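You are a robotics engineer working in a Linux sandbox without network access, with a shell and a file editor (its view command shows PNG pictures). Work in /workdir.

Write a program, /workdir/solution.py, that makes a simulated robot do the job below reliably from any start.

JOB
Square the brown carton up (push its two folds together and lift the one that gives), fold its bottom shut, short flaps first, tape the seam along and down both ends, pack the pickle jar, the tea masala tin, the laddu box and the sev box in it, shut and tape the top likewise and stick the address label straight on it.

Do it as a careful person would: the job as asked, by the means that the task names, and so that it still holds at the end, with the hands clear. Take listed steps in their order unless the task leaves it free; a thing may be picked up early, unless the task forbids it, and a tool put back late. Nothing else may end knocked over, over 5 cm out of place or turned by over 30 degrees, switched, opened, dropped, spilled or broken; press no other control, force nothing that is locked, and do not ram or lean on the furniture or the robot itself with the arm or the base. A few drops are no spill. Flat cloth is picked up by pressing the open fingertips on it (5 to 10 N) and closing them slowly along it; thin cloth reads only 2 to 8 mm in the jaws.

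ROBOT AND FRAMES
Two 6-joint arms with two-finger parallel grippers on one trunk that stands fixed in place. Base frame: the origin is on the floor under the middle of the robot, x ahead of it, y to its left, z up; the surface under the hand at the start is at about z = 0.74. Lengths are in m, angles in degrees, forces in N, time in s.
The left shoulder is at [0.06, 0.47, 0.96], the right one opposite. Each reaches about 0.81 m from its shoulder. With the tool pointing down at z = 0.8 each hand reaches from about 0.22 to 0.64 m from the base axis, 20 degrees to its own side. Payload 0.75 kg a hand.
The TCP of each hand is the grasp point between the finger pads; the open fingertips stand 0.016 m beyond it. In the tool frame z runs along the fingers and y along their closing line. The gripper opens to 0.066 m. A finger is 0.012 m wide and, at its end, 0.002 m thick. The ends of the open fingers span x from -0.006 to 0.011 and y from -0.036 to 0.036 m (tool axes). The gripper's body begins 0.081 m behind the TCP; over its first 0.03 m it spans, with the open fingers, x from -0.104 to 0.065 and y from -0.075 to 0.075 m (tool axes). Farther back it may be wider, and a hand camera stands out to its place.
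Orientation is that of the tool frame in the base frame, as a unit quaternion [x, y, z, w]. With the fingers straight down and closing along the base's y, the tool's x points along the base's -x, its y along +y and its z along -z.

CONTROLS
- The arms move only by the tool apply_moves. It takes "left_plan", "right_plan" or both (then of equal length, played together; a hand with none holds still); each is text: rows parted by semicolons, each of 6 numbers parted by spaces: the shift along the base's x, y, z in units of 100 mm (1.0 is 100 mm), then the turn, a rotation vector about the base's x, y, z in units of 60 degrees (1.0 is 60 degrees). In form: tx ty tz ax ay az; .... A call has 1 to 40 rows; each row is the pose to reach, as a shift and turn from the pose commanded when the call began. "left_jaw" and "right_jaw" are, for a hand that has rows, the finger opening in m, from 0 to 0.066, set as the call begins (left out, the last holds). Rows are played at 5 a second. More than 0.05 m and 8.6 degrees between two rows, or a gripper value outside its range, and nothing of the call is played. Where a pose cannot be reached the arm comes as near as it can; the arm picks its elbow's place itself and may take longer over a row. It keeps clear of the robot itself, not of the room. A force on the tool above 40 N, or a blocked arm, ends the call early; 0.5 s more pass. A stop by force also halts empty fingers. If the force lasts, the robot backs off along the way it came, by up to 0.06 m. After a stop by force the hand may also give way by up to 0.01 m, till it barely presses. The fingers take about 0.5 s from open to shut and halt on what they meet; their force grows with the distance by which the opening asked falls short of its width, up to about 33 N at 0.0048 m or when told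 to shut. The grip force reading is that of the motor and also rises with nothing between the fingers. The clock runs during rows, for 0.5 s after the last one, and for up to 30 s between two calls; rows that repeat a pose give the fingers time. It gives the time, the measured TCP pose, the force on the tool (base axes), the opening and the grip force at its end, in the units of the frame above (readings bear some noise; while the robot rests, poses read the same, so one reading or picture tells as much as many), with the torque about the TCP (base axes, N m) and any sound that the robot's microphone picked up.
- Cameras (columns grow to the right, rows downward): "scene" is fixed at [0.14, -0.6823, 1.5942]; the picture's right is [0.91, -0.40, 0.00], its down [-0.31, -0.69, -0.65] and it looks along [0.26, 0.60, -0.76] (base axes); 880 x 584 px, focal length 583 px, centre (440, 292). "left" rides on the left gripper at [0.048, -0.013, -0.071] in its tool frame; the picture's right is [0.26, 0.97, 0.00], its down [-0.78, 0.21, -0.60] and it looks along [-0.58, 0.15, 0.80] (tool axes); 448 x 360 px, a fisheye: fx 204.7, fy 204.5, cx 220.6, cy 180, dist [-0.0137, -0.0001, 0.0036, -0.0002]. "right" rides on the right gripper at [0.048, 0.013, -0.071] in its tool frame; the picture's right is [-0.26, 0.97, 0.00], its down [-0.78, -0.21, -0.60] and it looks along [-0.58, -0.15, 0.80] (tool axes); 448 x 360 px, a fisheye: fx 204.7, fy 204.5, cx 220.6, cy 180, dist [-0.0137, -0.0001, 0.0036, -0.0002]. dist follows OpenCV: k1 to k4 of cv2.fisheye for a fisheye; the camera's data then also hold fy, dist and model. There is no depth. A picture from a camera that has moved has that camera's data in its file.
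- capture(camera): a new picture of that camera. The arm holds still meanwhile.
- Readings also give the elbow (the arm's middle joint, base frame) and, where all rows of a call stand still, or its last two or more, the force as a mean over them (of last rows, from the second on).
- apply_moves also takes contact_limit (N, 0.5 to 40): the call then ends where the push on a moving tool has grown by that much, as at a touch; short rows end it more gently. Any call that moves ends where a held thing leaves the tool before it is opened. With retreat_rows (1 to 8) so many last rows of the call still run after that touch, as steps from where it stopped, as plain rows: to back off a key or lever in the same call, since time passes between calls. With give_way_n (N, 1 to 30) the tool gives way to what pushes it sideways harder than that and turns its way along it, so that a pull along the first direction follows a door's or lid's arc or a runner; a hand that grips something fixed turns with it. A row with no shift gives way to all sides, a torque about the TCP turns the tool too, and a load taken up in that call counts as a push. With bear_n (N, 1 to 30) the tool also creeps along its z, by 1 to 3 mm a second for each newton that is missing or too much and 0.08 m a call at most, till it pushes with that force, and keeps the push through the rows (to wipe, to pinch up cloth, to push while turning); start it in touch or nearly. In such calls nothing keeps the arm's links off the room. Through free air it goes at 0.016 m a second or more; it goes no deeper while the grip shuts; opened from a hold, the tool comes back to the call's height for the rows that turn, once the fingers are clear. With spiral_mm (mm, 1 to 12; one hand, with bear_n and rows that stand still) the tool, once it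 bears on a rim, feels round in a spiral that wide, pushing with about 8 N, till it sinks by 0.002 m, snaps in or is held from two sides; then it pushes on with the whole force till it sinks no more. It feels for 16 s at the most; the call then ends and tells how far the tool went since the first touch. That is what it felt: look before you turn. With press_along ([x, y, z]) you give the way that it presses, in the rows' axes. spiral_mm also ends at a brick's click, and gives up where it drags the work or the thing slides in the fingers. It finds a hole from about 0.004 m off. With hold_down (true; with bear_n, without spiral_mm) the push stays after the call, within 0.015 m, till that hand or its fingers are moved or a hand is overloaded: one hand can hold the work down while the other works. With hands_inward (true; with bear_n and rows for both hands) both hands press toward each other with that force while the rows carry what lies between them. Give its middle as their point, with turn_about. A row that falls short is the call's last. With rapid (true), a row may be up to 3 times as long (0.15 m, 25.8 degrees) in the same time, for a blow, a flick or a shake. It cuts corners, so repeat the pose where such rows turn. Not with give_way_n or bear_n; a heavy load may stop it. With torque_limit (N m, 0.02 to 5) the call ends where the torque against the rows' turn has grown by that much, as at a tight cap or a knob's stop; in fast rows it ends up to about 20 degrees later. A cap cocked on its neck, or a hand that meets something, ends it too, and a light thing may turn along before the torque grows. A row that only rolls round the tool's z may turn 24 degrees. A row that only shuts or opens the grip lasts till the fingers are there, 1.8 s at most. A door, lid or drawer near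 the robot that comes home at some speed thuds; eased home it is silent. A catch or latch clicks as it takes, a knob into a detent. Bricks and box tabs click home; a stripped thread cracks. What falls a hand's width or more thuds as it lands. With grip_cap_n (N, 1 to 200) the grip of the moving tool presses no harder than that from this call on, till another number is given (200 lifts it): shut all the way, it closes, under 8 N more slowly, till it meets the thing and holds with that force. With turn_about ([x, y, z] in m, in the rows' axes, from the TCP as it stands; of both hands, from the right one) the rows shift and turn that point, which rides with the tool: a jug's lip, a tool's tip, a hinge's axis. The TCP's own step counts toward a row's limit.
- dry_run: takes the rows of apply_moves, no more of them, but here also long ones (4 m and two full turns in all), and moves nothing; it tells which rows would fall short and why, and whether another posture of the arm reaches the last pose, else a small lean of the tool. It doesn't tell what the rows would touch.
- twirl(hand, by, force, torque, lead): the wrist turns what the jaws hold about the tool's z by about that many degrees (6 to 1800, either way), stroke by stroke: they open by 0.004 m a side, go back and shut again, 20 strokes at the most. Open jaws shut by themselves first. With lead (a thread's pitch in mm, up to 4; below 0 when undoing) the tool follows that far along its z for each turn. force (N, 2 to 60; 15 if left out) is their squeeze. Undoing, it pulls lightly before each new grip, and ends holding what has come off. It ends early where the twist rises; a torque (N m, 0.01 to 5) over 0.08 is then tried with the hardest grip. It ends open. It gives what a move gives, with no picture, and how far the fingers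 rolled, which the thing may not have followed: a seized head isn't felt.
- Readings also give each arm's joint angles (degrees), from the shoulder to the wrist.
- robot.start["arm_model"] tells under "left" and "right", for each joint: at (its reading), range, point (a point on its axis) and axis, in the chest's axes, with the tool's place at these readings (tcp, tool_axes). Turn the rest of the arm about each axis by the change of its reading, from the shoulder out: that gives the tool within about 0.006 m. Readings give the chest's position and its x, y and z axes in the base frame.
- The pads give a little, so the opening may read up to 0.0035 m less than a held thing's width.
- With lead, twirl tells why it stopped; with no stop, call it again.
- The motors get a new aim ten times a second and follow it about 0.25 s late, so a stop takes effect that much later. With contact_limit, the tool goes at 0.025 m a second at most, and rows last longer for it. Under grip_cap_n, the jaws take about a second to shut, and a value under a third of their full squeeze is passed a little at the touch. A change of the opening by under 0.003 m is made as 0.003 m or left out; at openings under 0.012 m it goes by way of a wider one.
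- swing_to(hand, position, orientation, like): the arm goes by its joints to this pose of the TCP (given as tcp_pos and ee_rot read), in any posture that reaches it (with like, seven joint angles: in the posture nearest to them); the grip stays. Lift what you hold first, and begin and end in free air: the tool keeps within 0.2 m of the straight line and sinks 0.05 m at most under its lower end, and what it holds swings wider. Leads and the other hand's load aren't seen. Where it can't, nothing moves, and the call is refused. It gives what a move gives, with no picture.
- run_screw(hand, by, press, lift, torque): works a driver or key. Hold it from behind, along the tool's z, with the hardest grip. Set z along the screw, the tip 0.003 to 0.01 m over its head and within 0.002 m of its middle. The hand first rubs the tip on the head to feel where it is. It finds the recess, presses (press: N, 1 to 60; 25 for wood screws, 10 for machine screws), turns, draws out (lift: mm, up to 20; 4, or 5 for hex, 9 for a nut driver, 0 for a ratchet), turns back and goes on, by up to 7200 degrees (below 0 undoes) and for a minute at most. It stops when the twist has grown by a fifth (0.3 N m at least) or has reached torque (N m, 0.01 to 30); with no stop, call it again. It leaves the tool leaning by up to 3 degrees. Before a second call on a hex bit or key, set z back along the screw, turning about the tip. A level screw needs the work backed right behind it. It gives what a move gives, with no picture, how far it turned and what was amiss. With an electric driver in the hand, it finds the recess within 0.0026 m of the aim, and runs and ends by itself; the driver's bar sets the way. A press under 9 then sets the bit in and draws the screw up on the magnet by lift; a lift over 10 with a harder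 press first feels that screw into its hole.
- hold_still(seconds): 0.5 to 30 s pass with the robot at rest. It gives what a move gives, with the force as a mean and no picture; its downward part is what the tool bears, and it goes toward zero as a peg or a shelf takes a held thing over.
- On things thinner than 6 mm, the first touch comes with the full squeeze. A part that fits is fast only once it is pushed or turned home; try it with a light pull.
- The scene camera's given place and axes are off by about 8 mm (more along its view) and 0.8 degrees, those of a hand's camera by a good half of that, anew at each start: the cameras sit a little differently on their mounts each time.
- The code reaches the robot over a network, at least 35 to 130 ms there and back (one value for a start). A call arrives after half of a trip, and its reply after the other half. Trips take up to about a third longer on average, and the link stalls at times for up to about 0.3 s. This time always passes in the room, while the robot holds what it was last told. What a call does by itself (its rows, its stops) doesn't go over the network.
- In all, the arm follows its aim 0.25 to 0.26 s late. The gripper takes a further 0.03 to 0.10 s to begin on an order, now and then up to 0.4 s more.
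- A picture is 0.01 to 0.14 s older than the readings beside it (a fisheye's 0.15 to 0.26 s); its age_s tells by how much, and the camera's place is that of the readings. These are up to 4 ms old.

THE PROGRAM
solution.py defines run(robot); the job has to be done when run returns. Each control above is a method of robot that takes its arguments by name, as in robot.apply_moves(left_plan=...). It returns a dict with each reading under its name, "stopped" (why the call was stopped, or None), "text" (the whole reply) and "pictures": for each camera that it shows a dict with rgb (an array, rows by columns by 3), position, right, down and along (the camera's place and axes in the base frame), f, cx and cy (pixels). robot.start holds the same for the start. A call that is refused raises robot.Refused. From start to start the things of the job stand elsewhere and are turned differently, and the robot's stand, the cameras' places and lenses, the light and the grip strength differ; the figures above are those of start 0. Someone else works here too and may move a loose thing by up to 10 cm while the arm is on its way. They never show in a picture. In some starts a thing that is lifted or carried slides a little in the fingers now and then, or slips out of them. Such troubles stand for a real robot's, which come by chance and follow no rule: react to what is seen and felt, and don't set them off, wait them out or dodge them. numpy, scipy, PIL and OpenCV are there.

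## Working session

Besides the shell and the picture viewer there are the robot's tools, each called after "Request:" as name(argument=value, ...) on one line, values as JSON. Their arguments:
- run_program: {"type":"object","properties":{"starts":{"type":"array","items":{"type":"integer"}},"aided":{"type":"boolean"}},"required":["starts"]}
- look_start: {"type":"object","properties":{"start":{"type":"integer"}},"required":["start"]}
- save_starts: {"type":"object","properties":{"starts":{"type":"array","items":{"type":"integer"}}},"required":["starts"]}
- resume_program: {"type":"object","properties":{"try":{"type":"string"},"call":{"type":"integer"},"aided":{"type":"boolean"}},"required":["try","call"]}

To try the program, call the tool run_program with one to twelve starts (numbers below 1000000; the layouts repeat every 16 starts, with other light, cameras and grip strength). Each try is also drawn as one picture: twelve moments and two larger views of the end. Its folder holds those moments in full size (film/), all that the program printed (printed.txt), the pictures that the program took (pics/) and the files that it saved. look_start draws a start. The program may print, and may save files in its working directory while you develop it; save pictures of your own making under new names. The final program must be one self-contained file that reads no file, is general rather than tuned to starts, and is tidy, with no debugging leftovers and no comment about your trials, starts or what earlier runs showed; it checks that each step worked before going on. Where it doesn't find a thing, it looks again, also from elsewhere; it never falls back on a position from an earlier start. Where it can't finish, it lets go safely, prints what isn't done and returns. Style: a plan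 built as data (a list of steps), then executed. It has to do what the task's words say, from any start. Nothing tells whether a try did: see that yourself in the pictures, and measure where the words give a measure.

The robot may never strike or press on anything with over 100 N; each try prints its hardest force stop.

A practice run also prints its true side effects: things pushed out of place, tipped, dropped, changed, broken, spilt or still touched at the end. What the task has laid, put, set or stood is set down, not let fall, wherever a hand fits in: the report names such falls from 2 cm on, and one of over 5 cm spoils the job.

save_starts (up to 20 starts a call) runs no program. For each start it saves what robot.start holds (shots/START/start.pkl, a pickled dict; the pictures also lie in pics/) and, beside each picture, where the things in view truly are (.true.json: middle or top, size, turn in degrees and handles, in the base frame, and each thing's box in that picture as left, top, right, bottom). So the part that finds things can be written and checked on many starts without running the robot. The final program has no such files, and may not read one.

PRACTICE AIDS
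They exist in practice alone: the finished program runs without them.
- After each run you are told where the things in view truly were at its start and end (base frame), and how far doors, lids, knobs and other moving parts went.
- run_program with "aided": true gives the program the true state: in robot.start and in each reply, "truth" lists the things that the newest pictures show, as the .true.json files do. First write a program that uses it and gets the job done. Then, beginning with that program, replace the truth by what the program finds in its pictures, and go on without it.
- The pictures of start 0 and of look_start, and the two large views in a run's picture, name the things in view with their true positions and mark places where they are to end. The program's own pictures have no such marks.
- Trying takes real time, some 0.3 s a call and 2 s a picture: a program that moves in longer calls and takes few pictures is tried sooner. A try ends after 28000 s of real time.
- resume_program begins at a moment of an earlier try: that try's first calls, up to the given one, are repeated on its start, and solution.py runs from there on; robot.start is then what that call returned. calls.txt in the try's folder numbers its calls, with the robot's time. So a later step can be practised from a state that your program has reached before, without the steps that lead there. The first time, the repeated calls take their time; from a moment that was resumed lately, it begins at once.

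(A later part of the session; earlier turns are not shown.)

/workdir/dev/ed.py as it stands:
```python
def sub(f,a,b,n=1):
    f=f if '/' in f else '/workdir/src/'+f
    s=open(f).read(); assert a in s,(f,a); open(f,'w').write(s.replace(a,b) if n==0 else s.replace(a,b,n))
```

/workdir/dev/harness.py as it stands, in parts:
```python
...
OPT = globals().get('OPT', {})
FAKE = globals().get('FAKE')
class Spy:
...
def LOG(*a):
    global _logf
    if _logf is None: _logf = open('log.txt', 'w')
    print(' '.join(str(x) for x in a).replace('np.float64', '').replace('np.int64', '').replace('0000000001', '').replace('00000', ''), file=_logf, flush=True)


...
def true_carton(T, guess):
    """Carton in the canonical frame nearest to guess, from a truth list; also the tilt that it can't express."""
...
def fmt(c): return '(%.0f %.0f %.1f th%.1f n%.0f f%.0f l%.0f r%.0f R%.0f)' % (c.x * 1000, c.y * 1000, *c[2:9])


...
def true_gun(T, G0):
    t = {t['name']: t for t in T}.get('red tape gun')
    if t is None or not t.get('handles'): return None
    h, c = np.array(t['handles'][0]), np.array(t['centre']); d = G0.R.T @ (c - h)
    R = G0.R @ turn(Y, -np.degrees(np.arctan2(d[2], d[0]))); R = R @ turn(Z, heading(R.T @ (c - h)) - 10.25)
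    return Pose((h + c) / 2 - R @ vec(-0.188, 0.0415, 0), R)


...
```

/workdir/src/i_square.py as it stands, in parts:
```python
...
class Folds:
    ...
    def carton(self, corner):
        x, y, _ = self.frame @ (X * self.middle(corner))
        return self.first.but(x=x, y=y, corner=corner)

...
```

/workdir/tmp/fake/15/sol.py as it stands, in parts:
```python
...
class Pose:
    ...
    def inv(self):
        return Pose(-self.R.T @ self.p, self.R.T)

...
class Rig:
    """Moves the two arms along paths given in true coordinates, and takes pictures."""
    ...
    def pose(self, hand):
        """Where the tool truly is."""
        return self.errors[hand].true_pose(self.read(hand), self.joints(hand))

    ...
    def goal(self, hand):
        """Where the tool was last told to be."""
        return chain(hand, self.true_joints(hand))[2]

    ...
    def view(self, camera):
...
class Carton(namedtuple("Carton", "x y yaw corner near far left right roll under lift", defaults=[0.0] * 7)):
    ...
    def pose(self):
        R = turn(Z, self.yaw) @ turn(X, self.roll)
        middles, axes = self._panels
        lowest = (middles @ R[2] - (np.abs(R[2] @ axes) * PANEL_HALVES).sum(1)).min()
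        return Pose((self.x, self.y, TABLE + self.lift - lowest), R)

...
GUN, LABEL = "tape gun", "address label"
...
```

```bash
cd /workdir; cat src/j_carry.py src/m_pack.py
```

```text
# ---------------------------------------------------------------- carrying and turning the carton

def pinch(carton, wall, slant, flip, along):
    """The tool's pose with its pads on a flap, the hand slanting along the hinge."""
    return carton.flap(wall) @ tool(vec(along, 0, FLAP - 0.016), turn(Y, slant) @ -Z, Y * flip)


def lifted(start, end, lift):
    return [start.toward(end, share).but(lift=lift * min(1, 8 * share, 8 * (1 - share))) for share in np.linspace(0, 1, 17)]


def free_spot(job, carton, xs, ys):
    """The carton at that one of the places where it has room, the first of each being the handiest."""
    return max((carton.but(x=x, y=y) for x, y in product(xs, ys)),
               key=lambda c: min(job.carton_room(c), 0.03) - 0.2 * np.hypot(c.x - xs[0], c.y - ys[0]))


def lying_spot(job, carton):
    return free_spot(job, carton.but(yaw=-90.0), (0.43, 0.445, 0.415), (0.0, 0.02, -0.02))


def carrying(job, end):
    """The room that the hands have to carry the carton by its short flaps, their grips and the carton's way."""
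    start = job.carton
    way = [start.toward(start.but(left=0.0, right=0.0), share) for share in (0, 0.33, 0.67)]
    way += lifted(start.but(left=0.0, right=0.0), end.but(left=0.0, right=0.0), 0.015)

    def legs(hand, *option):
        poses = [pinch(carton, hand, *option) for carton in way[:1] + way[3::2]]
        return [Leg([poses[0].ahead(-0.045), poses[0]], 0.04, [hand + " flap"]),
                Leg(poses, 0.0, ignore=PANELS)]
    options = product(range(-70, 71, 10), (1, -1), (-0.03, -0.015, 0, 0.015, 0.03))
    return *job.best_pair(options, legs, lambda slant, flip, along: 0.1 * abs(along)), way


def carry(job, end):
    """Takes the carton by its two short flaps and sets it down elsewhere."""
    start = job.carton
    room, grips, way = carrying(job, end)
    if room < CRAMPED:
        raise Failure("the hands have no room to carry the carton")

    def hands(carton, back=0.0):
        return {hand: pinch(carton, hand, *grips[hand]).ahead(-back) for hand in HANDS}
    job.travel(**hands(start, 0.045), jaws=dict.fromkeys(HANDS, 0.04), rest=1)
    job.move(**hands(start, 0.02), speed=0.06)
    job.move(**hands(start), speed=0.05, rest=1)
    job.move(jaws=dict.fromkeys(HANDS, 0.0), rest=4, free=False)
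    if min(map(job.width, HANDS)) < 0.0012:
        raise Failure("a short flap was missed")
    job.move(**{hand: [hands(carton)[hand] for carton in way] for hand in HANDS}, speed=0.08, spin=25, rest=1, free=False)
    job.note_carton(way[-1])
    job.move(jaws=dict.fromkeys(HANDS, 0.03), rest=3)
    job.back_off(*HANDS)
    carton = job.look(way[-1], start)
    if carton.roll != end.roll or carton.pose.gap(way[-1].pose)[0] > 0.025 or abs(carton.yaw - end.yaw) > 10:
        raise Failure("the carton isn't where it was to be set")


def stand_up(job):
    """Stands the carton, working end up, in the middle of the table, but not so far left as to overhang the goods."""
    y = np.clip(min(job.places[name].p[1] for name in GOODS) - 0.225, -0.04, 0.01)
    end = free_spot(job, job.carton.but(roll=0.0, yaw=-90.0), (0.375, 0.36, 0.39), (y, y - 0.02, y + 0.02))
    if job.carton.roll and carrying(job, end)[0] < 0.003:
        carry(job, lying_spot(job, job.carton))
    carry(job, end)


def hug(carton, hand, splay, slant, flip, gap):
    """The tool's pose with open jaws astride a near upright edge, the edge of one pad on the end wall."""
    near = -X * SIDE[hand]
    c, s = cos_sin(splay)
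    along = -(Y * s + near * c) * cos_sin(slant)[0] - Z * cos_sin(slant)[1]
    pose = tool(near * 0.041 + Y * (BOARD / 2 + gap) + Z * 0.008, along, (near * s - Y * c) * flip)
    return carton.panel(hand) @ pose @ Pose((0.006 * np.sign(pose.R[1, 0]), 0.033 * flip, -0.016))


def tip_over(job):
    """Takes the carton between both hands and lays it down, its taped end away from the robot."""
    start = job.carton
    end = lying_spot(job, start.but(roll=-90.0))
    way = lifted(start, end, 0.008)

    def legs(hand, *option):
        return [Leg([hug(start, hand, *option, 0.008).ahead(-0.04), hug(start, hand, *option, 0)], 0.066, PANELS),
                Leg([hug(carton, hand, *option, 0) for carton in way[::2]], 0.066, ignore=PANELS)]
    grips = job.choose_pair(product((45, 55), (15, 25, 35, 45, 55), (1, -1)), legs,
                            lambda splay, slant, flip: 1e-4 * (abs(splay - 55) + abs(slant - 35)))

    def hands(carton, gap, back=0.0):
        return {hand: hug(carton, hand, *grips[hand], gap).ahead(-back) for hand in HANDS}
    job.travel(**hands(start, 0.008, 0.04), jaws=dict.fromkeys(HANDS, 0.066), rest=1)
    job.move(**hands(start, 0.008), speed=0.05, rest=1)
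    job.move(**hands(start, -0.016), speed=0.03, rest=2, free=False)
    job.move(**{hand: [hands(carton, -0.016)[hand] for carton in way] for hand in HANDS}, speed=0.07, spin=25, rest=1, free=False)
    job.move(**hands(end, 0.008), speed=0.05)
    job.note_carton(end.flipped())
    job.back_off(*HANDS)
    if job.look(end.flipped(), start.toward(end.but(roll=0.0), 0.3)).roll == 0:
        raise Failure("the carton did not tip over")


# ---------------------------------------------------------------- packing

# Where each of the goods stands in the carton, the level of the floor there, and how it leans to keep a finger off the wall.
BERTHS = {JAR: (-0.059, 0.034, -0.042, 0), TIN: (-0.058, -0.033, -0.042, 0),
          LADDU: (0.069, 0.0, -0.042, -12), SEV: (0.009, 0.0, -0.046, 0)}


def berth(carton, name, about_face=0):
    x, y, floor, lean = BERTHS[name]
    half = THINGS[name].parts[0].half
    return carton.pose @ Pose((x, y, floor + half[2] + half[0] * abs(cos_sin(lean)[1])), turn(Y, lean) @ turn(Z, about_face))


def pack(job, name):
    """Takes one of the goods by its top and sets it down in the carton."""
    body = THINGS[name].parts[0]
    opening = 2 * body.half[0] + 0.007
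    job.park("right")
    place = job.find(name)

    def grip_at(pitch):
        return tool(vec(0, 0, body.half[2] - 0.014), turn(X, pitch) @ -Z, X).ahead(-0.016)

    def legs(hand, yaw, pitch, about_face):
        taken, set_down = place @ Pose(R=turn(Z, yaw)) @ grip_at(pitch), berth(job.carton, name, about_face) @ grip_at(pitch)
        return [Leg([taken.shifted(0.08 * Z), taken], 0.066, ignore=(name,)),
                Leg([set_down.shifted(0.13 * Z), set_down], opening, WALLS + GOODS)]
    options = product(range(0, 360, 15) if body.cylinder else (0, 180), range(-30, 31, 10), (0, 180))
    yaw, pitch, about_face = job.choose("left", options, legs, lambda yaw, pitch, about_face: 2e-4 * abs(pitch))
    grip = grip_at(pitch)
    taken = legs("left", yaw, pitch, about_face)[0].poses[-1]
    job.travel(left=taken.shifted(0.06 * Z), jaws={"left": 0.066}, rest=2)
    seen = job.confirm(name)
    taken = taken.shifted(seen.p - place.p) if body.cylinder else seen @ place.inv() @ taken
    job.move(left=taken.shifted(0.025 * Z), speed=0.06, rest=1)
    job.move(left=taken, speed=0.05, rest=1)
    job.move(jaws={"left": 0.0}, rest=6, free=False, grip_cap_n=20)
    if job.width("left") < 0.03:
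        raise Failure(f"the {name} was missed")
    job.places[name] = taken @ grip.inv()
    job.note_held("left", name, grip, np.array([(0, y, 0, 0.036) for y in ((0,) if body.cylinder else (-0.02, 0.02))]))
    job.move(left=taken.shifted(0.09 * Z), speed=0.08)
    job.travel(left=(berth(job.carton, name, about_face) @ grip).shifted(0.12 * Z), speed=0.2, rest=2)
    job.confirm_carton("left")
    set_down = berth(job.carton, name, about_face) @ grip
    job.move(left=set_down.shifted(0.1 * Z), speed=0.05, rest=1)
    job.move(left=set_down.shifted(0.02 * Z), speed=0.06)
    if job.width("left") < 0.03 or job.pose("left").p[2] > set_down.p[2] + 0.03:
        raise Failure(f"the {name} did not go into the carton")
    job.move(left=set_down.shifted(-0.001 * Z), speed=0.04, rest=1, free=False)
    job.move(jaws={"left": opening}, rest=3, grip_cap_n=200)
    job.note_let_go("left")
    job.note_thing(name, berth(job.carton, name))
    job.move(left=[set_down.ahead(-0.03), set_down.ahead(-0.03).shifted(0.11 * Z)], speed=0.08, rest=2)
    job.confirm_carton("left")


def check_packing(job):
    job.look()
    for name in GOODS:
        job.solids.pop(name, None)


# ---------------------------------------------------------------- the label

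LABEL_BALLS = np.array([(*(turn(Y, 43) @ vec(x, y, 0) - 0.057 * X), 0.02) for x in (0.04, 0.095) for y in (-0.02, 0.02)])


def label_grip(swing, dip, flip):
    """The tool's pose in the label's frame, with its pads on the end that stands out from the feeder."""
    R = turn(Y, dip)
    return tool(vec(-0.044, 0, 0), R @ turn(Z, swing) @ X, R @ Z * flip).ahead(-0.016)


def label_spot(carton, across, about_face):
    return carton.top @ Pose((0, across, BOARD / 2), turn(Z, about_face))


def laying(spot, grip):
    """The way of the hand that lays the hanging label down, free end first, without dragging it."""
    return [spot @ grip.shifted(vec(0.1 - np.sqrt(0.01 - height ** 2), 0, height)) for height in (0.07, 0.06, 0.05, 0.04, 0.03, 0.024)]


def stick_label(job):
    job.park("left")
    place = job.find(LABEL)

    def legs(hand, swing, dip, flip, across, about_face):
        grip = label_grip(swing, dip, flip)
        return [Leg([place @ grip.shifted(-0.035 * X), place @ grip], 0.03, [LABEL]),
                Leg(laying(label_spot(job.carton, across, about_face), grip)[::5], 0.008, PANELS)]
    options = product([*range(-90, -29, 10), *range(30, 91, 10)], (25, 30, 40), (1, -1), (-0.02, 0.02), (0, 180))
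    *form, across, about_face = job.choose("right", options, legs, lambda swing, dip, *_: 1e-4 * (abs(abs(swing) - 65) + abs(dip - 30)))
    grip = label_grip(*form)
    job.travel(right=place @ grip.shifted(-0.035 * X), jaws={"right": 0.03}, rest=2)
    place = job.confirm(LABEL)
    job.move(right=place @ grip.shifted(-0.017 * X), speed=0.05, rest=1)
    job.move(right=place @ grip, speed=0.04, rest=1)
    job.move(jaws={"right": 0.0}, rest=4, free=False)
    job.move(right=[place @ grip.shifted(by) for by in (vec(-0.043, 0, 0.026), vec(-0.033, 0, 0.075), vec(-0.033, 0, 0.135))], speed=0.05)
    job.note_held("right", LABEL, grip, LABEL_BALLS)
    spot = label_spot(job.carton, across, about_face)
    way = laying(spot, grip)
    job.travel(right=way[0].shifted(0.03 * Z), rest=2)
    job.note_let_go("right")
    job.move(right=way, speed=0.04, rest=1)

    def press(hand, *form):
        return [Leg([tips_at(spot @ vec(0.04, 0, z), attitude(*form)) for z in (0.04, 0.004)], 0.0, PANELS)]
    form = job.choose("left", attitudes(job.carton.top.R[:, 1], (10, 25, 40), (-40, -20, 0, 20, 40), range(0, 360, 30)), press)
    pin = [tips_at(spot @ vec(0.04, 0, z), attitude(*form)) for z in (0.04, 0.008, -0.008)]
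    job.travel(left=pin[0], jaws={"left": 0.0}, rest=1)
    job.move(left=pin[1], speed=0.05, rest=1)
    job.move(left=pin[2], speed=0.03, rest=2, free=False)
    loose = way[-1].shifted(0.003 * Z)
    job.move(right=loose, jaws={"right": 0.008}, rest=4, free=False)
    job.move(right=loose.shifted(-0.05 * spot.R[:, 0]), speed=0.03, free=False)
    job.move(right=job.goal("right").ahead(-0.05).shifted(0.04 * Z), jaws={"right": 0.05})
    job.move(left=pin[1::-1])
    job.park("right")
    smooth_label(job, spot)
    job.look()


def smooth_label(job, spot):
    """Presses the label on from end to end, with a fingertip near each of its long edges."""
    def dabs(heights, *form):
        return [tips_at(spot @ vec(x, 0, z), attitude(*form)) for x in np.linspace(0.048, -0.048, 5) for z in heights]
    form = job.choose("left", attitudes(spot.R[:, 0], range(-40, 41, 10), [0], (0, 180)),
                      lambda hand, *form: [Leg(dabs([0.003], *form), 0.054, PANELS)], lambda azimuth, lean, *_: 1e-4 * abs(lean))
    way = dabs((0.012, -0.008, 0.012), *form)
    job.travel(left=way[0].shifted(0.02 * Z), jaws={"left": 0.054})
    job.move(left=way + [way[-1].shifted(0.03 * Z)], speed=0.04)
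```

```bash
cd /workdir; cat dev/harness.py dev/mk.py dev/show.py dev/util.py dev/ed.py
```

```text
# ================= dev harness (not in the final program)
import pickle, json, time, traceback, os, sys
np.set_printoptions(precision=4, suppress=True, linewidth=200)
OPT = globals().get('OPT', {})
FAKE = globals().get('FAKE')


class Spy:
    def __init__(self, robot):
        self._r, self.start, self.Refused = robot, robot.start, robot.Refused
        self.n = OPT.get('call', 0); self.last = robot.start
        self.truth = {t['name']: t for t in robot.start.get('truth', [])}; self.fresh = []
        self.f = open('log.pkl', 'wb'); self.tag = ''

    def __getattr__(self, name):
        def call(**kw):
            self.n += 1
            r = getattr(self._r, name)(**kw)
            if 'time_s' in r and 'left_tcp_pos' in r: self.last = r
            self.fresh = r.get('truth', []) or []
            for t in self.fresh: self.truth[t['name']] = t
            pickle.dump(dict(n=self.n, name=name, kw=kw, reply={k: v for k, v in r.items() if k != 'pictures'}, tag=self.tag,
                             state={k: v for k, v in self.last.items() if k not in ('pictures', 'text', 'truth', 'arm_model')}), self.f)
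            self.f.flush()
            if r.get('stopped'): LOG(f'  [{self.n}] stopped:', r['stopped'])
            if r.get('heard'): LOG(f'  [{self.n}] heard', r['heard'])
            return r
        return call


_logf = None


def LOG(*a):
    global _logf
    if _logf is None: _logf = open('log.txt', 'w')
    print(' '.join(str(x) for x in a).replace('np.float64', '').replace('np.int64', '').replace('0000000001', '').replace('00000', ''), file=_logf, flush=True)


def _plain(o):
    if isinstance(o, Carton): return {'__carton__': [float(x) for x in o]}
    if isinstance(o, dict): return {k: _plain(v) for k, v in o.items()}
    if isinstance(o, (list, tuple)): return type(o)(_plain(v) for v in o)
    if hasattr(o, '__dict__') and type(o).__name__ in globals() and not isinstance(o, np.ndarray):
        d = {k: _plain(v) for k, v in o.__dict__.items() if k not in ('robot', 'state', 'colours', 'evidences')}
        return {'__cls__': type(o).__name__, **d, **({'evidences': {}} if isinstance(o, View) else {})}
    return o


def _live(o):
    if isinstance(o, dict):
        if '__carton__' in o: return Carton(*o['__carton__'])
        d = {k: _live(v) for k, v in o.items() if k != '__cls__'}
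        if '__cls__' in o:
            obj = object.__new__(globals()[o['__cls__']]); obj.__dict__.update(d); return obj
        return d
    if isinstance(o, (list, tuple)): return type(o)(_live(v) for v in o)
    return o


def keep(kind, n, **things):
    if FAKE: return
    os.makedirs('v', exist_ok=True); pickle.dump(_plain(things), open(f'v/{n:04d}_{kind}.pkl', 'wb'))


_oldview = Rig.view


def _view(self, camera):
    v = _oldview(self, camera); v.n = self.robot.n; v.camera = camera
    v.truth = list(self.robot.fresh)
    if not FAKE:
        os.makedirs('v', exist_ok=True); pickle.dump(_plain(v), open(f'v/{self.robot.n:04d}_{camera}.pkl', 'wb'))
    return v


Rig.view = _view


def true_carton(T, guess):
    """Carton in the canonical frame nearest to guess, from a truth list; also the tilt that it can't express."""
    T = {t['name'].replace('brown carton', '').strip(): t for t in T if 'brown carton' in t['name']}
    th = T['left wall']['now'] if 'left wall' in T else 180 - T['back wall']['now'] if 'back wall' in T else None
    if th is None: return None, 0
    c, s = cos_sin(th)
    W = {'front': vec(-0.07 * c, 0.07 * s + 0.002, 0), 'back': vec(0.07 * c, -0.07 * s - 0.002, 0),
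         'left': vec(-0.105 - 0.002 * s, -0.002 * c, 0), 'right': vec(0.105 + 0.002 * s, 0.002 * c, 0)}
    out = []
    for n, t in T.items():
        w = n.split()
        if n == '': out.append((W['front'], t['centre']))
        elif w[-1] == 'wall': out.append((W[w[0]], t['centre']))
        elif w[-1] == 'flap': out.append((W[w[0]] + Z * (0.048 if w[0] in ('front', 'back') else 0.044) * (1 if w[1] == 'top' else -1), t['pivot']))
    if len(out) < 4: return None, 0
    a, b = np.array([o[0] for o in out]), np.array([o[1] for o in out])
    R = Rotation.align_vectors(b - b.mean(0), a - a.mean(0))[0].as_matrix(); p = b.mean(0) - R @ a.mean(0)
    if guess.under > 45: end, names = 'top', ('back', 'front', 'left', 'right'); th = 180 - th
    else: end, names = 'bottom', ('front', 'back', 'left', 'right'); R = R @ turn(X, 180)
    roll = np.degrees(np.arctan2(R[2, 1], R[2, 2])); snapped = 90.0 * round(roll / 90)
    flaps = [T.get(f'{n} {end} flap', {}).get('now', g) for n, g in zip(names, guess[4:8])]
    return Carton(p[0], p[1], heading(R[:, 0]), th, *flaps, snapped, guess.under), np.hypot(roll - snapped, np.degrees(R[2, 0]))


def explain(job, hand, legs, beside=None):
    out = []
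    for k, leg in enumerate(legs):
        angles, slack = job.ease(hand, leg.poses)
        spare = [joints_for(hand, p)[1] for p in leg.poses]
        out.append((slack, f'L{k} reach@{np.argmin(spare)}' if abs(min(spare) - 0.004 - slack) < 1e-9 else f'L{k} joints {angles.min(0).round()}..{angles.max(0).round()}'))
        balls = job.balls(hand, angles, leg.width)
        for name, solids in job.solids.items():
            if name in leg.ignore: continue
            f = FINGERS if name in leg.touch else 0
            for s in solids:
                d = s.distance(balls[:, f:, :3]) - balls[:, f:, 3]; i, j = np.unravel_index(d.argmin(), d.shape)
                out.append((d.min(), f'L{k}@{i} ball{j + f} {name}'))
        if beside is not None: out.append((apart(balls[:, None], beside).min() - 0.012, f'L{k} other arm'))
    d, text = min(out)
    return f'<{d * 1000:.0f} {text}>' if d < 0.006 else ''


def fmt(c): return '(%.0f %.0f %.1f th%.1f n%.0f f%.0f l%.0f r%.0f R%.0f)' % (c.x * 1000, c.y * 1000, *c[2:9])


_track = track_carton


def track_carton(views, *guesses):
    if FAKE: return guesses[0], 1.0
    t0 = time.time(); c, q = _track(views, *guesses)
    T = {t['name']: t for v in views for t in v.truth}
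    t, tilt = true_carton(list(T.values()), guesses[0]) if T else (None, 0)
    keep('track', views[-1].n, views=[f'{v.n:04d}_{v.camera}' for v in views], guesses=list(guesses), truth=t, found=c)
    LOG(f'  track [{views[-1].n}] {fmt(c)} q{q:.2f} {time.time() - t0:.1f}s' + (f' true {fmt(t)}' + (f' tilt {tilt:.0f}' if tilt > 2 else '') if t else ''))
    if t and OPT.get('truth') and (q < 0.55 or (np.abs(np.array(c[:9]) - t[:9]) > (0.012, 0.012, 3, 4, 15, 15, 15, 15, 1)).any()):
        LOG('    -> truth used'); return t, 1.0
    return c, q


def true_thing(T, name):
    t = {t['name']: t for t in T}.get('red tape gun' if name == GUN else name)
    if t is None: return None
    P = flat_pose(*t['centre'][:2], t['yaw'] + (90 if name == LABEL else 0), THINGS[name].level)
    return P @ Pose((0.141, -0.05, 0)) if name == GUN else P


_find = find_thing


def find_thing(views, name, near=None):
    if FAKE: return (near or true_thing(FAKE['world'], name)), 1.0
    t0 = time.time(); P, q = _find(views, name, near)
    t = true_thing([t for v in views for t in v.truth], name)
    keep('find' + name[:3], views[-1].n, views=[f'{v.n:04d}_{v.camera}' for v in views], name=name, near=near, truth=t, found=P)
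    LOG(f'  find [{views[-1].n}] {name} {(P.p[:2] * 1000).round(0)} {heading(P.R[:, 0]):.1f} q{q:.2f} {time.time() - t0:.1f}s'
        + (f' err {((P.p - t.p)[:2] * 1000).round(0)} {wrap(heading(P.R[:, 0]) - heading(t.R[:, 0]), 180):.1f}' if t else ''))
    if t and OPT.get('truth') and (P.gap(Pose(t.p, P.R))[0] > 0.012 or q < 0.45 or name not in (JAR, TIN) and abs(wrap(heading(P.R[:, 0]) - heading(t.R[:, 0]), 180)) > 5):
        return (t if near is None or t.gap(near)[1] < 90 else t @ Pose(R=turn(Z, 180))), 1.0
    return P, q


def true_gun(T, G0):
    t = {t['name']: t for t in T}.get('red tape gun')
    if t is None or not t.get('handles'): return None
    h, c = np.array(t['handles'][0]), np.array(t['centre']); d = G0.R.T @ (c - h)
    R = G0.R @ turn(Y, -np.degrees(np.arctan2(d[2], d[0]))); R = R @ turn(Z, heading(R.T @ (c - h)) - 10.25)
    return Pose((h + c) / 2 - R @ vec(-0.188, 0.0415, 0), R)


_held = find_held


def find_held(view, name, expected, spread):
    if FAKE: return expected, 1.0
    P, q = _held(view, name, expected, spread); t = true_gun(view.truth, expected) if name == GUN else None
    keep('held' + name[:3], view.n, views=[f'{view.n:04d}_{view.camera}'], name=name, expected=expected, spread=spread, truth=t, found=P)
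    def six(Q): return (Pose().to(expected.inv() @ Q) * np.repeat([1000, 57.3], 3)).round(0)
    LOG(f'  held [{view.n}] {name} {six(P)} q{q:.2f}' + (f' true {six(t)}' if t else ''))
    return (t, 1.0) if t and OPT.get('truth') else (P, q)


def run(robot):
    robot = Spy(robot); first = 0; t0 = time.time()
    if 'call' in OPT:
        S = _live(pickle.load(open(f'/workdir/runs/{OPT["try"]}/state_{OPT["call"]}.pkl', 'rb')))
        job, first = S['job'], S['index']; job.robot, job.state = robot, robot.start
    else:
        job = Job(robot)
    for index in range(first, OPT.get('last', len(PLAN) - 1) + 1):
        words, step, *arguments = PLAN[index]; robot.tag = words
        LOG(f'== {index} {words} [{robot.n}] sim {robot.last["time_s"]:.0f} real {time.time() - t0:.0f}')
        if FAKE and FAKE['before'](job, index): continue
        if not FAKE: pickle.dump(_plain(dict(job=job, index=index)), open(f'state_{robot.n}.pkl', 'wb'))

        def logged(job, *arguments):
            try: step(job, *arguments)
            except Exception as e:
                LOG(f'!! [{robot.n}] attempt {job.attempt}', repr(e), [(f.name, f.lineno) for f in traceback.extract_tb(e.__traceback__)[1:]])
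                if OPT.get('once') or FAKE: raise SystemError from e
                raise
        try: trouble = carry_out(job, logged, *arguments)
        except SystemError as e:
            trouble = e
            if not isinstance(e.__cause__, (Failure, robot.Refused)): LOG(traceback.format_exc())
            if not FAKE: job.view('scene')
        if trouble:
            LOG('STOPPED at', index, words)
            if not FAKE and not OPT.get('once'): give_up(job, trouble, index)
            return
    if not FAKE: pickle.dump(_plain(dict(job=job, index=index + 1)), open(f'state_{robot.n}.pkl', 'wb'))
    LOG(f'== END [{robot.n}] sim {robot.last["time_s"]:.0f} real {time.time() - t0:.0f}')
    if 'after' in globals(): after(job)
# mk.py final | mk.py [key=value ...] [file.py]   (keys: try, call, last, truth, once)
import sys,glob,re
def build(args):
    src=''.join(open(f).read() for f in sorted(glob.glob('/workdir/src/[a-z]_*.py')))
    if args==['final']: return re.sub(r'(?m)^ *LOG\(.*\n','',src)
    opt={k:(int(v) if v.isdigit() else v) for k,v in (a.split('=') for a in args if '=' in a)}
    src+=f'\n\nOPT = {opt!r}\n'+open('/workdir/dev/harness.py').read()
    for a in args:
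        if a.endswith('.py'): src+='\n\n'+open(a).read()
    return src
if __name__=='__main__':
    src=build(sys.argv[1:]); compile(src,'solution.py','exec'); open('/workdir/solution.py','w').write(src)
# usage: show.py [run] [first] [last] [cols] [scale] ; contact sheet of the program's pictures
from util import *
import argparse
p=argparse.ArgumentParser(); p.add_argument('-r',default=None); p.add_argument('-a',type=int,default=0); p.add_argument('-b',type=int,default=99999)
p.add_argument('-c',type=int,default=4); p.add_argument('-s',type=float,default=1.0); p.add_argument('-k',default=''); p.add_argument('-crop',default=None); p.add_argument('-n',default=None); p.add_argument('-o',default='a')
a=p.parse_args()
run=rundir(a.r)
ims=[]
for f in sorted(glob.glob(run+'/v/*.pkl')):
    name=os.path.basename(f)[:-4]; n=int(name[:4])
    if name[5:] in ('left','right','scene') and a.a<=n<=a.b and a.k in name and (a.n is None or n in map(int,a.n.split(','))):
        im=pickle.load(open(f,'rb'))['rgb']
        if 'scene' in name:
            if a.crop: x0,y0,x1,y1=map(int,a.crop.split(',')); im=im[y0:y1,x0:x1]
            k=min(448/im.shape[1],360/im.shape[0])*a.s
        else: k=a.s
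        im=cv2.resize(im,None,fx=k,fy=k,interpolation=cv2.INTER_CUBIC if k>1 else cv2.INTER_AREA)
        cv2.putText(im,name,(3,12),0,0.45,(255,255,0),1); ims.append(im)
sheet(ims,a.c,f'/workdir/tmp/{a.o}.png'); print(run,len(ims))
import sys,json,pickle,glob,os
sys.path.insert(0,'/workdir/src')
import numpy as np, cv2
from PIL import Image
np.set_printoptions(precision=4,suppress=True,linewidth=200)
def load_src(files=None):
    g={}
    for f in sorted(glob.glob('/workdir/src/[a-z]_*.py')):
        if files and os.path.basename(f)[0] not in files: continue
        exec(compile(open(f).read(),f,'exec'),g)
    g={k:v for k,v in g.items() if not k.startswith('__')}
    return g
def loadpic(path):
    d=json.load(open(path[:-4]+'.json')); d['rgb']=np.array(Image.open(path).convert('RGB')); return d
def truth(start):
    T={}
    for c in ['scene','left','right']:
        for t in json.load(open(f'/workdir/shots/{start}/pics/000_{c}.true.json'))['things']: T[t['name']]=t
    return T
def sheet(ims,cols,path,scale=1.0):
    ims=[np.array(Image.open(i).convert('RGB')) if isinstance(i,str) else i for i in ims]
    ims=[cv2.resize(i,None,fx=scale,fy=scale,interpolation=cv2.INTER_CUBIC if scale>1 else cv2.INTER_AREA) if scale!=1 else i for i in ims]
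    h=max(i.shape[0] for i in ims); w=max(i.shape[1] for i in ims)
    rows=(len(ims)+cols-1)//cols
    W=np.zeros((rows*h,cols*w,3),np.uint8)
    for k,i in enumerate(ims):
        if i.ndim==2: i=np.dstack([i]*3)
        W[k//cols*h:k//cols*h+i.shape[0],k%cols*w:k%cols*w+i.shape[1]]=i
    Image.fromarray(W).save(path)
def draw(view,segs,s=2,col=(0,255,0),im=None,pose=None):
    if im is None: im=cv2.resize(view.rgb,None,fx=s,fy=s,interpolation=cv2.INTER_CUBIC)
    for a,b in segs:
        P=np.linspace(a,b,12); q=(view.project(P,pose)+0.5)*s-0.5
        cv2.polylines(im,[np.round(np.clip(q,-1e4,1e4)*16).astype(np.int32)],False,col,1,cv2.LINE_AA,4)
    return im
def lastrun(k=1): return sorted(glob.glob('/workdir/runs/*'),key=lambda p:(int(os.path.basename(p).split('_')[0]),os.path.getmtime(p)))[-k]
def live(o,G):
    if isinstance(o,dict):
        if '__carton__' in o: return G['Carton'](*o['__carton__'])
        d={k:live(v,G) for k,v in o.items() if k!='__cls__'}
        if '__cls__' in o:
            obj=object.__new__(G[o['__cls__']]); obj.__dict__.update(d); return obj
        return d
    if isinstance(o,(list,tuple)): return type(o)(live(v,G) for v in o)
    return o
def views(run,G):
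    return {os.path.basename(f)[:-4]:live(pickle.load(open(f,'rb')),G) for f in sorted(glob.glob(run+'/v/*.pkl')) if f[:-4].split('_')[-1] in ('left','right','scene')}
def rundir(r):
    """'59_13' -> runs/059_start13"""
    if r is None: return lastrun()
    a=r.split('_'); return sorted(glob.glob('/workdir/runs/%03d_start%s'%(int(a[0]),a[1] if len(a)>1 else '*')))[0]
def getview(run,name,G): return live(pickle.load(open(f'{run}/v/{name}.pkl','rb')),G)
def cases(run,kind,G):
    for f in sorted(glob.glob(f'{run}/v/*_{kind}*.pkl')):
        c=live(pickle.load(open(f,'rb')),G); c['id']=os.path.basename(run).replace('start','')+'/'+os.path.basename(f)[:4]
        c['views']=[getview(run,v,G) for v in c['views']]; yield c

def overlay(view,solids,s=2,im=None,col=(0,255,0),G=None):
    if im is None:
        im=view.rgb.copy(); h=view.hidden>0; im[h]=(im[h]*0.6+np.array([60,0,60])).astype(np.uint8)
        im=cv2.resize(im,None,fx=s,fy=s,interpolation=cv2.INTER_CUBIC)
    for i,marks,found,normal,w in G['edge_finds'](view,solids,2.5):
        q=(view.project(solids[i].pose@marks)+0.5)*s-0.5
        for a,ww in zip(q,w):
            if np.isfinite(ww): cv2.circle(im,tuple(np.round(a*16).astype(int)),16,col if ww>0.6 else (0,255,255) if ww>0.2 else (255,0,255),-1,cv2.LINE_AA,4)
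    return im
def start_view(s,c,G):
    v=G['View'](loadpic(f'/workdir/shots/{s}/pics/000_{c}.png')); st=pickle.load(open(f'/workdir/shots/{s}/start.pkl','rb'))
    for h in ('left','right'):
        q=np.delete(np.array(st[h+'_joint angles']),2); b=G['arm_balls'](h,q,G['hand_balls'](h,st[h+'_width'])); v.hide(b+[0,0,0,0.003])
    return v
def sub(f,a,b,n=1):
    f=f if '/' in f else '/workdir/src/'+f
    s=open(f).read(); assert a in s,(f,a); open(f,'w').write(s.replace(a,b) if n==0 else s.replace(a,b,n))
```

```bash
cd /workdir; sed -n '/== 7/,$p' runs/062_start1/log.txt | cut -c1-200; sed -n 125,160p runs/062_start1/calls.txt | cut -c1-150
```

```text
== 7 tape the bottom [126] sim 263 real 226
  choose vantage right 0.0198 (0, 0, -150, 0) 
   mv 127 ('r', [-2, -3, -4, 0, 0, 0], [-4, -1, 0])
  find [128] tape gun [ 592. -330.] -3.2 q0.67 0.2s err [12. 16.] 3.8
   mv 129 ('r', [1, 3, 5, -1, 2, 0], [-3, -2, 0])
  find [130] tape gun [ 592. -329.] -2.9 q0.43 0.2s err [12. 17.] 4.1
   mv 131 ('r', [-1, -2, 0, 0, 0, 0], [1, 0, 2])
   mv 132 ('r', [2, 2, 0, 0, 0, 0], [-2, -3, 2])
   mv 133 ('r', [1, 0, 0, 0, 0, 0], [-3, 0, 5])
   mv 134 ('r', [-5, -2, -6, 0, 1, 0], [3, 2, -7])
   mv 135 ('r', [7, 5, -9, -3, 3, 0], [-8, -2, -6])
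  held [136] tape gun [ 33.   4.  24.  -1. -12.  -0.] q0.19 true [-6.  3. 20. -0. -3.  0.]
  choose tape_seam left 0.0182 (-0.03, (151.12896568142278), 50, 0, 180) 
   mv 137 ('l', [-3, 1, -5, 0, 0, 0], [1, -1, 2])
   mv 138 ('l', [5, -2, 23, -2, -2, 0], [0, -2, 12])
   mv 139 ('r', [2, -2, -4, 0, 0, 0], [8, 3, -3])
  [140] heard rip, rip
   mv 140 ('r', [0, -2, 4, 0, 0, 0], [-6, -2, -7])
  [141] heard rip
   mv 141 ('r', [-1, 1, 13, 0, -1, 1], [4, 3, 1])
  choose tape_seam left 0.0105 (-0.04, (61.12896568142279), 45, -20, 225) 
   mv 142 ('l', [3, 1, 3, 0, 0, 0], [0, 0, -2])
   mv 143 ('l', [-2, -3, -1, 0, 1, 1], [-6, 5, -1])
   mv 144 ('l', [0, 0, 16, -2, 1, 0], [4, -1, 18])
  [145] heard snap, rip, rip
   mv 145 ('r', [-5, 1, 12, -1, -1, 2], [0, -4, -3])
  [146] heard snap, rip
   mv 146 ('r', [-15, 2, 7, 1, 1, 2], [-7, 5, -2])
   mv 147 ('r', [-4, 1, 7, -1, -1, 1], [1, -5, -5])
   mv 148 ('l', [4, 4, 4, 0, -1, 0], [-1, 1, -2])
  [149] heard snap
   mv 149 ('l', [-2, -4, 7, -1, 0, -1], [4, -1, 2])
   mv 150 ('r', [-4, 2, 7, -1, -1, 1], [0, 0, -6])
   mv 151 ('r', [-4, -3, 11, 0, 3, 0], [-2, -2, -2])
   mv 152 ('r', [3, 0, 2, 0, 0, 0], [-2, -2, 1])
   mv 153 ('r', [4, 2, 3, 1, -1, 0], [-2, -1, 2])
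   mv 154 ('r', [2, 1, 1, 0, 0, 0], [0, 1, -2])
  choose vantage left 0.0198 (0, 0, 150, 0) 
  choose vantage right 0.0197 (0, 0, -150, 0) 
   mv 155 ('l', [0, 0, -8, 1, 0, 0], [-3, 3, -2]) ('r', [5, 1, 0, -1, 2, 0], [-1, 0, -2])
  track [157] (786 -25 -15.8 th105.0 n62 f25 l94 r70 R0) q0.29 0.5s true (437 173 -5.9 th90.2 n90 f90 l90 r90 R0)
    -> truth used
  choose vantage left 0.0192 (0, 0, -150, 0) 
   mv 158 ('l', [-1, 2, 7, 0, 0, -1], [2, -4, 0])
  choose vantage right 0.0058 (-20, -12, 60, 0.05) 
   mv 160 ('r', [1, 1, -12, -2, 1, 0], [-7, -4, -1])
== 8 tip the carton over [161] sim 360 real 356
  choose tip_over -0.2231 [((0.0161), (45, 35, -1), ''), ((-0.2231), (45, 35, 1), '<-122 L0 reach@0>')]
!! [161] attempt 0 Failure('the hands have no room') [('tip_over', 1475), ('choose_pair', 500)]
STOPPED at 8 tip the carton over
125 262.7 s capture
126 262.9 s capture
127 265.7 s apply_moves
128 265.8 s capture
129 272.0 s apply_moves
130 272.1 s capture
131 273.5 s apply_moves
132 274.9 s apply_moves
133 277.0 s apply_moves
134 278.8 s apply_moves
135 286.3 s apply_moves
136 286.4 s capture
137 288.8 s apply_moves
138 291.4 s apply_moves
139 292.6 s apply_moves
140 296.5 s apply_moves
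141 301.3 s apply_moves
142 303.1 s apply_moves
143 309.2 s apply_moves
144 311.2 s apply_moves
145 317.1 s apply_moves
146 322.5 s apply_moves
147 326.9 s apply_moves
148 328.3 s apply_moves
149 331.6 s apply_moves
150 332.9 s apply_moves
151 339.0 s apply_moves
152 342.1 s apply_moves
153 343.7 s apply_moves
154 345.1 s apply_moves
155 351.1 s apply_moves
156 351.2 s capture
157 351.3 s capture
158 354.3 s apply_moves
159 354.4 s capture
160 360.5 s apply_moves
```

```bash
cd /workdir; python3 - <<'E'
import sys; sys.path.insert(0,'dev')
from ed import sub
sub('./dev/harness.py','''def run(robot):
    robot = Spy(robot); first = 0''','''_move = Rig.move


def _spied(self, *a, **k):
    try: _move(self, *a, **k)
    finally:
        if OPT.get('spy') and not FAKE and self.robot.n >= OPT.get('spy') and self.carton is not None:
            v = self.view('scene'); t, tilt = true_carton(v.truth, self.carton); text = fmt(t) + f' tilt {tilt:.0f}' if t else ''
            if t and self.held.get('right', [0])[0] == GUN:
                E = self.pose('right') @ self.held['right'][1].inv(); g = true_gun(v.truth, E)
                for name, P in (('told', self.goal('right') @ self.held['right'][1].inv()), ('true', g)):
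                    if P is not None:
                        P = (t.top if name == 'true' else self.carton.top).inv() @ P
                        text += f' {name} {(P.p * 1000).round(0)} lean {np.degrees(np.arctan2(P.R[0, 0], -P.R[2, 0])):.0f}'
            LOG(f'     spy [{v.n}]', text)


Rig.move = _spied


def run(robot):
    robot = Spy(robot); first = 0''')
E
python3 dev/mk.py try=062_start1 call=126 last=7 truth=1 once=1 spy=135; grep -n "def parked" -A6 src/*.py; cat src/e_flat.py | head -40
```

```text
src/e_flat.py:133:def parked(hand):
src/e_flat.py-134-    return tool(vec(0.33, 0.43 * SIDE[hand], 1.02), -Z, Y)


# ---------------------------------------------------------------- the flat carton and the calibration on it

LENGTH, WIDTH, HEIGHT, FLAP, BOARD = 0.21, 0.14, 0.096, 0.07, 0.004


def from_above(view, image, z, centre, half, pitch):
    """The image laid on a level, rows along x and columns along y; 0 outside the picture."""
    xs, ys = (centre[i] + np.arange(-half[i], half[i] + 1e-9, pitch) for i in (0, 1))
    points = np.stack(np.broadcast_arrays(xs[:, None], ys[None, :], z), -1)
    pixels = view.project(points).astype(np.float32)
    return cv2.remap(image.astype(np.float32), pixels[..., 0], pixels[..., 1], cv2.INTER_LINEAR), points


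def along(segments):
    """Marks along segments, each given by its start, its end and the inward direction."""
    marks = []
    for a, b, inward in segments:
        length = np.linalg.norm(b - a)
        marks += [(a + (b - a) * t / length, (b - a) / length, inward)
                  for t in np.linspace(0.004, length - 0.004, int(length / 0.008))]
    return np.array(marks)


def flat_marks():
    """The outline and the creases of the flat carton's upper layer; x runs along it from the short wall."""
    def at(u, v):
        return vec(u, v, min(0.0125, 0.0076 + (u + 0.175) / 28))
    edges = [(at(-0.1746, -0.044), at(-0.1746, 0.044), X), (at(0.175, -0.044), at(0.175, 0.044), -X)]
    lines = []
    for s in (-1, 1):
        edges += [(at(-0.172, s * 0.1145), at(-0.038, s * 0.1145), -s * Y),
                  (at(-0.032, s * 0.118), at(0.172, s * 0.118), -s * Y),
                  (at(-0.172, s * 0.05), at(-0.172, s * 0.114), X),
                  (at(0.1717, s * 0.05), at(0.1717, s * 0.118), -X)]
        lines += [(at(-0.172, s * 0.0439), at(-0.038, s * 0.0439), Y),
                  (at(-0.032, s * 0.0478), at(0.172, s * 0.0478), Y),
                  (at(-0.035, s * 0.05), at(-0.035, s * 0.112), X)]
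    return along(edges), along(lines)
```

Request:
resume_program(try="062_start1", call=126, aided=true)

```text
start 1: the program ran to its end; ended at 368 s after 57 calls; force stops 0; side effects: none; picture: runs/063_start1/film.png
truly, at the start (base frame, m): brown carton middle [0.427, 0.05, 0.742], turned -91.0 degrees; pickle jar middle [0.53, 0.464, 0.78], turned -54.0 degrees; brown carton inside top [0.384, 0.051, 0.813], turned -91.0 degrees; tea masala tin middle [0.576, 0.379, 0.779], turned -68.0 degrees; laddu box middle [0.44, 0.415, 0.764], turned -59.0 degrees; sev box middle [0.486, 0.33, 0.766], turned -59.0 degrees; address label middle [0.382, -0.46, 0.815], turned -82.0 degrees; brown carton back bottom flap middle [0.34, -0.088, 0.751], turned to 0.0 degrees (shut 90.0, open 0.0); brown carton front bottom flap middle [0.343, 0.052, 0.742], turned to 0.0 degrees (shut 90.0, open 0.0); brown carton back wall middle [0.424, -0.09, 0.751], turned to 178.0 degrees (shut 90.0, open 0.0); brown carton left bottom flap middle [0.347, 0.087, 0.748], turned to 0.0 degrees (shut 90.0, open 0.0); brown carton left wall middle [0.427, 0.085, 0.748], turned to 2.0 degrees (shut 90.0, open 0.0); brown carton back top flap middle [0.508, -0.091, 0.751], turned to 0.0 degrees (shut 90.0, open 0.0); brown carton front top flap middle [0.51, 0.049, 0.742], turned to 0.0 degrees (shut 90.0, open 0.0); brown carton left top flap middle [0.507, 0.084, 0.748], turned to 0.0 degrees (shut 90.0, open 0.0); yellow tray middle [0.505, 0.395, 0.746], turned -62.0 degrees
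truly, at the end (base frame, m): brown carton middle [0.428, 0.061, 0.859], turned -6.0 degrees; pickle jar middle [0.53, 0.464, 0.78], turned -54.0 degrees; brown carton inside top [0.436, 0.133, 0.901], turned -6.0 degrees; tea masala tin middle [0.576, 0.379, 0.779], turned -68.0 degrees; laddu box middle [0.44, 0.415, 0.764], turned -59.0 degrees; sev box middle [0.486, 0.33, 0.766], turned -59.0 degrees; address label middle [0.382, -0.46, 0.815], turned -82.0 degrees; brown carton right bottom flap middle [0.506, 0.125, 0.903], turned to 89.9 degrees (shut 90.0, open 0.0); brown carton right wall middle [0.542, 0.122, 0.859], turned to 90.1 degrees (shut 90.0, open 0.0); brown carton left bottom flap middle [0.365, 0.14, 0.903], turned to 89.9 degrees (shut 90.0, open 0.0); brown carton front bottom flap middle [0.432, 0.097, 0.907], turned to 90.2 degrees (shut 90.0, open 0.0); brown carton left wall middle [0.329, 0.144, 0.859], turned to 90.1 degrees (shut 90.0, open 0.0); brown carton right top flap middle [0.542, 0.121, 0.779], turned to -0.0 degrees (shut 90.0, open 0.0); brown carton back bottom flap middle [0.439, 0.169, 0.907], turned to 90.3 degrees (shut 90.0, open 0.0); brown carton front top flap middle [0.428, 0.062, 0.775], turned to 1.2 degrees (shut 90.0, open 0.0); brown carton left top flap middle [0.329, 0.144, 0.779], turned to -0.0 degrees (shut 90.0, open 0.0)
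truly, parts that move: brown carton back bottom flap turns from 90 (shut) to 0 (open) degrees: 0 at the start, -0.1 to 90.3 on the way, 90.3 at the end; brown carton front bottom flap turns from 90 (shut) to 0 (open) degrees: 0 at the start, 0 to 90.3 on the way, 90.2 at the end; brown carton back wall turns from 90 (shut) to 0 (open) degrees: 178 at the start, 45 to 178 on the way, 89.9 at the end; brown carton left bottom flap turns from 90 (shut) to 0 (open) degrees: 0 at the start, -1.7 to 127 on the way, 89.9 at the end; brown carton left wall turns from 90 (shut) to 0 (open) degrees: 2 at the start, 2 to 135 on the way, 90.1 at the end; brown carton back top flap turns from 90 (shut) to 0 (open) degrees: 0 at the start, -1.3 to 1.4 on the way, 1.4 at the end; brown carton front top flap turns from 90 (shut) to 0 (open) degrees: 0 at the start, -0.1 to 7.9 on the way, 1.2 at the end; brown carton left top flap turns from 90 (shut) to 0 (open) degrees: 0 at the start, 0 to 0 on the way, -0 at the end
```

```bash
cd /workdir; cut -c1-200 runs/063_start1/log.txt | grep -v vantage; cd dev; python3 show.py -r 63_1 -k scene -crop 250,60,700,420 -s 0.9 -c 4
```

```text
== 7 tape the bottom [126] sim 263 real 0
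   mv 127 ('r', [-2, -3, -4, 0, 0, 0], [-3, 0, 0])
  find [128] tape gun [ 592. -330.] -3.1 q0.69 0.2s err [12. 17.] 3.9
   mv 129 ('r', [2, 3, 6, 0, 2, 0], [-3, -2, 1])
  find [130] tape gun [ 591. -332.] -4.0 q0.39 0.2s err [11. 15.] 3.0
   mv 131 ('r', [-3, -1, 0, 0, 0, 0], [0, 1, 1])
   mv 132 ('r', [3, 0, -2, 0, 0, 0], [-2, -1, 2])
   mv 133 ('r', [1, 1, 0, 0, 0, 0], [-2, -1, 1])
   mv 134 ('r', [-6, -2, -6, -1, 1, 0], [2, 2, -7])
   mv 135 ('r', [8, 4, -8, -3, 3, -1], [0, 0, -3])
     spy [136] (378 -87 -28.9 th91.1 n53 f48 l88 r88 R0) tilt 0 told [141.  -5. -45.] lean -13 true [145. -27. -37.] lean -14
  held [137] tape gun [ 29.   4.  19.  -1. -10.  -1.] q0.16 true [-8.  3. 23.  0. -4. -0.]
  choose tape_seam left 0.0175 (-0.03, (151.12896568142278), 50, 0, 0) 
   mv 138 ('l', [-3, 1, -5, 2, 2, 0], [1, -1, 2])
     spy [139] (379 -87 -28.9 th91.1 n53 f48 l88 r88 R0) tilt 0 told [145. -27. -36.] lean -14 true [145. -28. -39.] lean -14
   mv 140 ('l', [1, -3, 21, -2, -2, -1], [0, -2, 12])
     spy [141] (379 -87 -28.8 th91.0 n81 f85 l89 r89 R0) tilt 0 told [145. -27. -36.] lean -14 true [145. -28. -40.] lean -14
   mv 142 ('r', [1, 0, -4, 0, 0, 0], [7, 3, -2])
     spy [143] (379 -87 -28.8 th91.0 n82 f86 l90 r89 R0) tilt 0 told [141.  -1. -44.] lean -12 true [142.  -1. -42.] lean -12
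  [144] heard rip, rip
   mv 144 ('r', [0, -2, 3, 0, 0, 0], [-6, -3, -7])
     spy [145] (375 -84 -28.9 th90.2 n84 f87 l90 r90 R0) tilt 0 told [122.   0. -12.] lean -10 true [131.  -3. -11.] lean -9
  [146] heard rip, rip
   mv 146 ('r', [-1, 0, 13, 0, -1, 1], [4, 4, 1])
     spy [147] (375 -84 -28.9 th90.2 n90 f90 l90 r90 R0) tilt 0 told [40. -0.  3.] lean 10 true [48.  2. 14.] lean 12
  choose tape_seam left 0.0105 (-0.04, (61.12896568142279), 45, -20, 225) 
   mv 148 ('l', [0, 0, 1, 0, 0, 0], [0, 0, -2])
     spy [149] (375 -84 -28.9 th90.2 n90 f90 l90 r90 R0) tilt 0 told [40. -0.  3.] lean 10 true [46.  1. 15.] lean 11
   mv 150 ('l', [1, 0, -2, 3, 1, 0], [-6, 6, 0])
     spy [151] (374 -84 -28.8 th90.1 n90 f90 l90 r90 R0) tilt 0 told [40. -0.  3.] lean 10 true [44.  2. 15.] lean 11
   mv 152 ('l', [1, -1, 16, -2, 0, 0], [3, -1, 15])
     spy [153] (373 -87 -28.8 th90.1 n90 f90 l90 r90 R0) tilt 0 told [40. -0.  3.] lean 10 true [45.  5. 15.] lean 11
  [154] heard rip, rip, rip
   mv 154 ('r', [-3, 0, 12, -1, -1, 2], [0, -5, -3])
     spy [155] (373 -87 -28.8 th90.1 n90 f90 l90 r90 R0) tilt 0 told [-100.   -0.    2.] lean 42 true [-92.   7.  15.] lean 44
  [156] heard snap, rip, rip
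   mv 156 ('r', [-15, 2, 7, 1, 1, 3], [-7, 5, -1])
     spy [157] (373 -86 -28.8 th90.1 n90 f90 l90 r90 R0) tilt 0 told [-96.  -0. -40.] lean 65 true [-120.    1.  -57.] lean 58
   mv 158 ('r', [-4, 2, 7, 0, -1, 1], [0, -5, -5])
     spy [159] (373 -87 -28.8 th90.1 n90 f90 l90 r90 R0) tilt 0 told [-150.   -0.  -50.] lean 38 true [-163.    6.  -54.] lean 33
   mv 160 ('l', [4, 3, 2, 0, 0, 0], [-1, 0, -2])
     spy [161] (382 -66 -27.9 th90.1 n90 f90 l90 r90 R0) tilt 17 told [-150.   -0.  -50.] lean 38 true [-161.  -14.  -54.] lean 33
  [162] heard snap
   mv 162 ('l', [-1, -4, 9, 0, 0, -1], [3, -2, 0])
     spy [163] (435 133 -6.1 th90.1 n90 f90 l90 r90 R0) tilt 0 told [-150.   -0.  -50.] lean 38 true [-187. -155.  -54.] lean 31
   mv 164 ('r', [-4, 2, 6, -1, -1, 1], [1, 0, -7])
     spy [165] (435 133 -6.1 th90.1 n90 f90 l90 r90 R0) tilt 0 told [-163.  -14.   -2.] lean 39 true [-204. -165.  -15.] lean 31
   mv 166 ('r', [-4, -4, 12, 1, 3, 0], [-3, -1, -2])
     spy [167] (435 133 -6.1 th90.1 n90 f90 l90 r90 R0) tilt 0 told [ 299. -134.  -65.] lean 83 true [ 186. -488.  -74.] lean 84
   mv 168 ('r', [3, 0, 1, 0, 0, 0], [-2, -4, 1])
     spy [169] (435 133 -6.1 th90.1 n90 f90 l90 r90 R0) tilt 0 told [ 302. -128. -138.] lean 86 true [ 194. -481. -138.] lean 89
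   mv 170 ('r', [4, 2, 2, 0, -1, 0], [-1, -2, 2])
     spy [171] (435 133 -6.1 th90.1 n90 f90 l90 r90 R0) tilt 0 told [ 302. -128. -138.] lean 86 true [ 194. -482. -137.] lean 90
   mv 172 ('r', [3, 2, 1, 0, 0, 1], [0, 0, -3])
     spy [173] (435 133 -6.1 th90.1 n90 f90 l90 r90 R0) tilt 0
   mv 174 ('l', [0, 0, -7, 0, 0, 0], [-3, 4, -2]) ('r', [4, 0, 0, -1, 2, -1], [0, 0, -2])
     spy [175] (435 133 -6.1 th90.1 n90 f90 l90 r90 R0) tilt 0
  track [177] (435 139 -5.3 th88.6 n83 f86 l88 r88 R0) q0.54 0.5s true (435 133 -6.1 th90.1 n90 f90 l90 r90 R0)
    -> truth used
   mv 178 ('l', [-2, 1, 6, -1, 0, -1], [1, -3, 0])
     spy [179] (435 133 -6.1 th90.1 n90 f90 l90 r90 R0) tilt 0
   mv 181 ('r', [-1, -1, -12, -2, 1, 1], [-6, -4, 0])
     spy [182] (436 133 -6.1 th90.1 n90 f90 l90 r90 R0) tilt 0
== END [183] sim 368 real 186
/workdir/runs/063_start1 22
```

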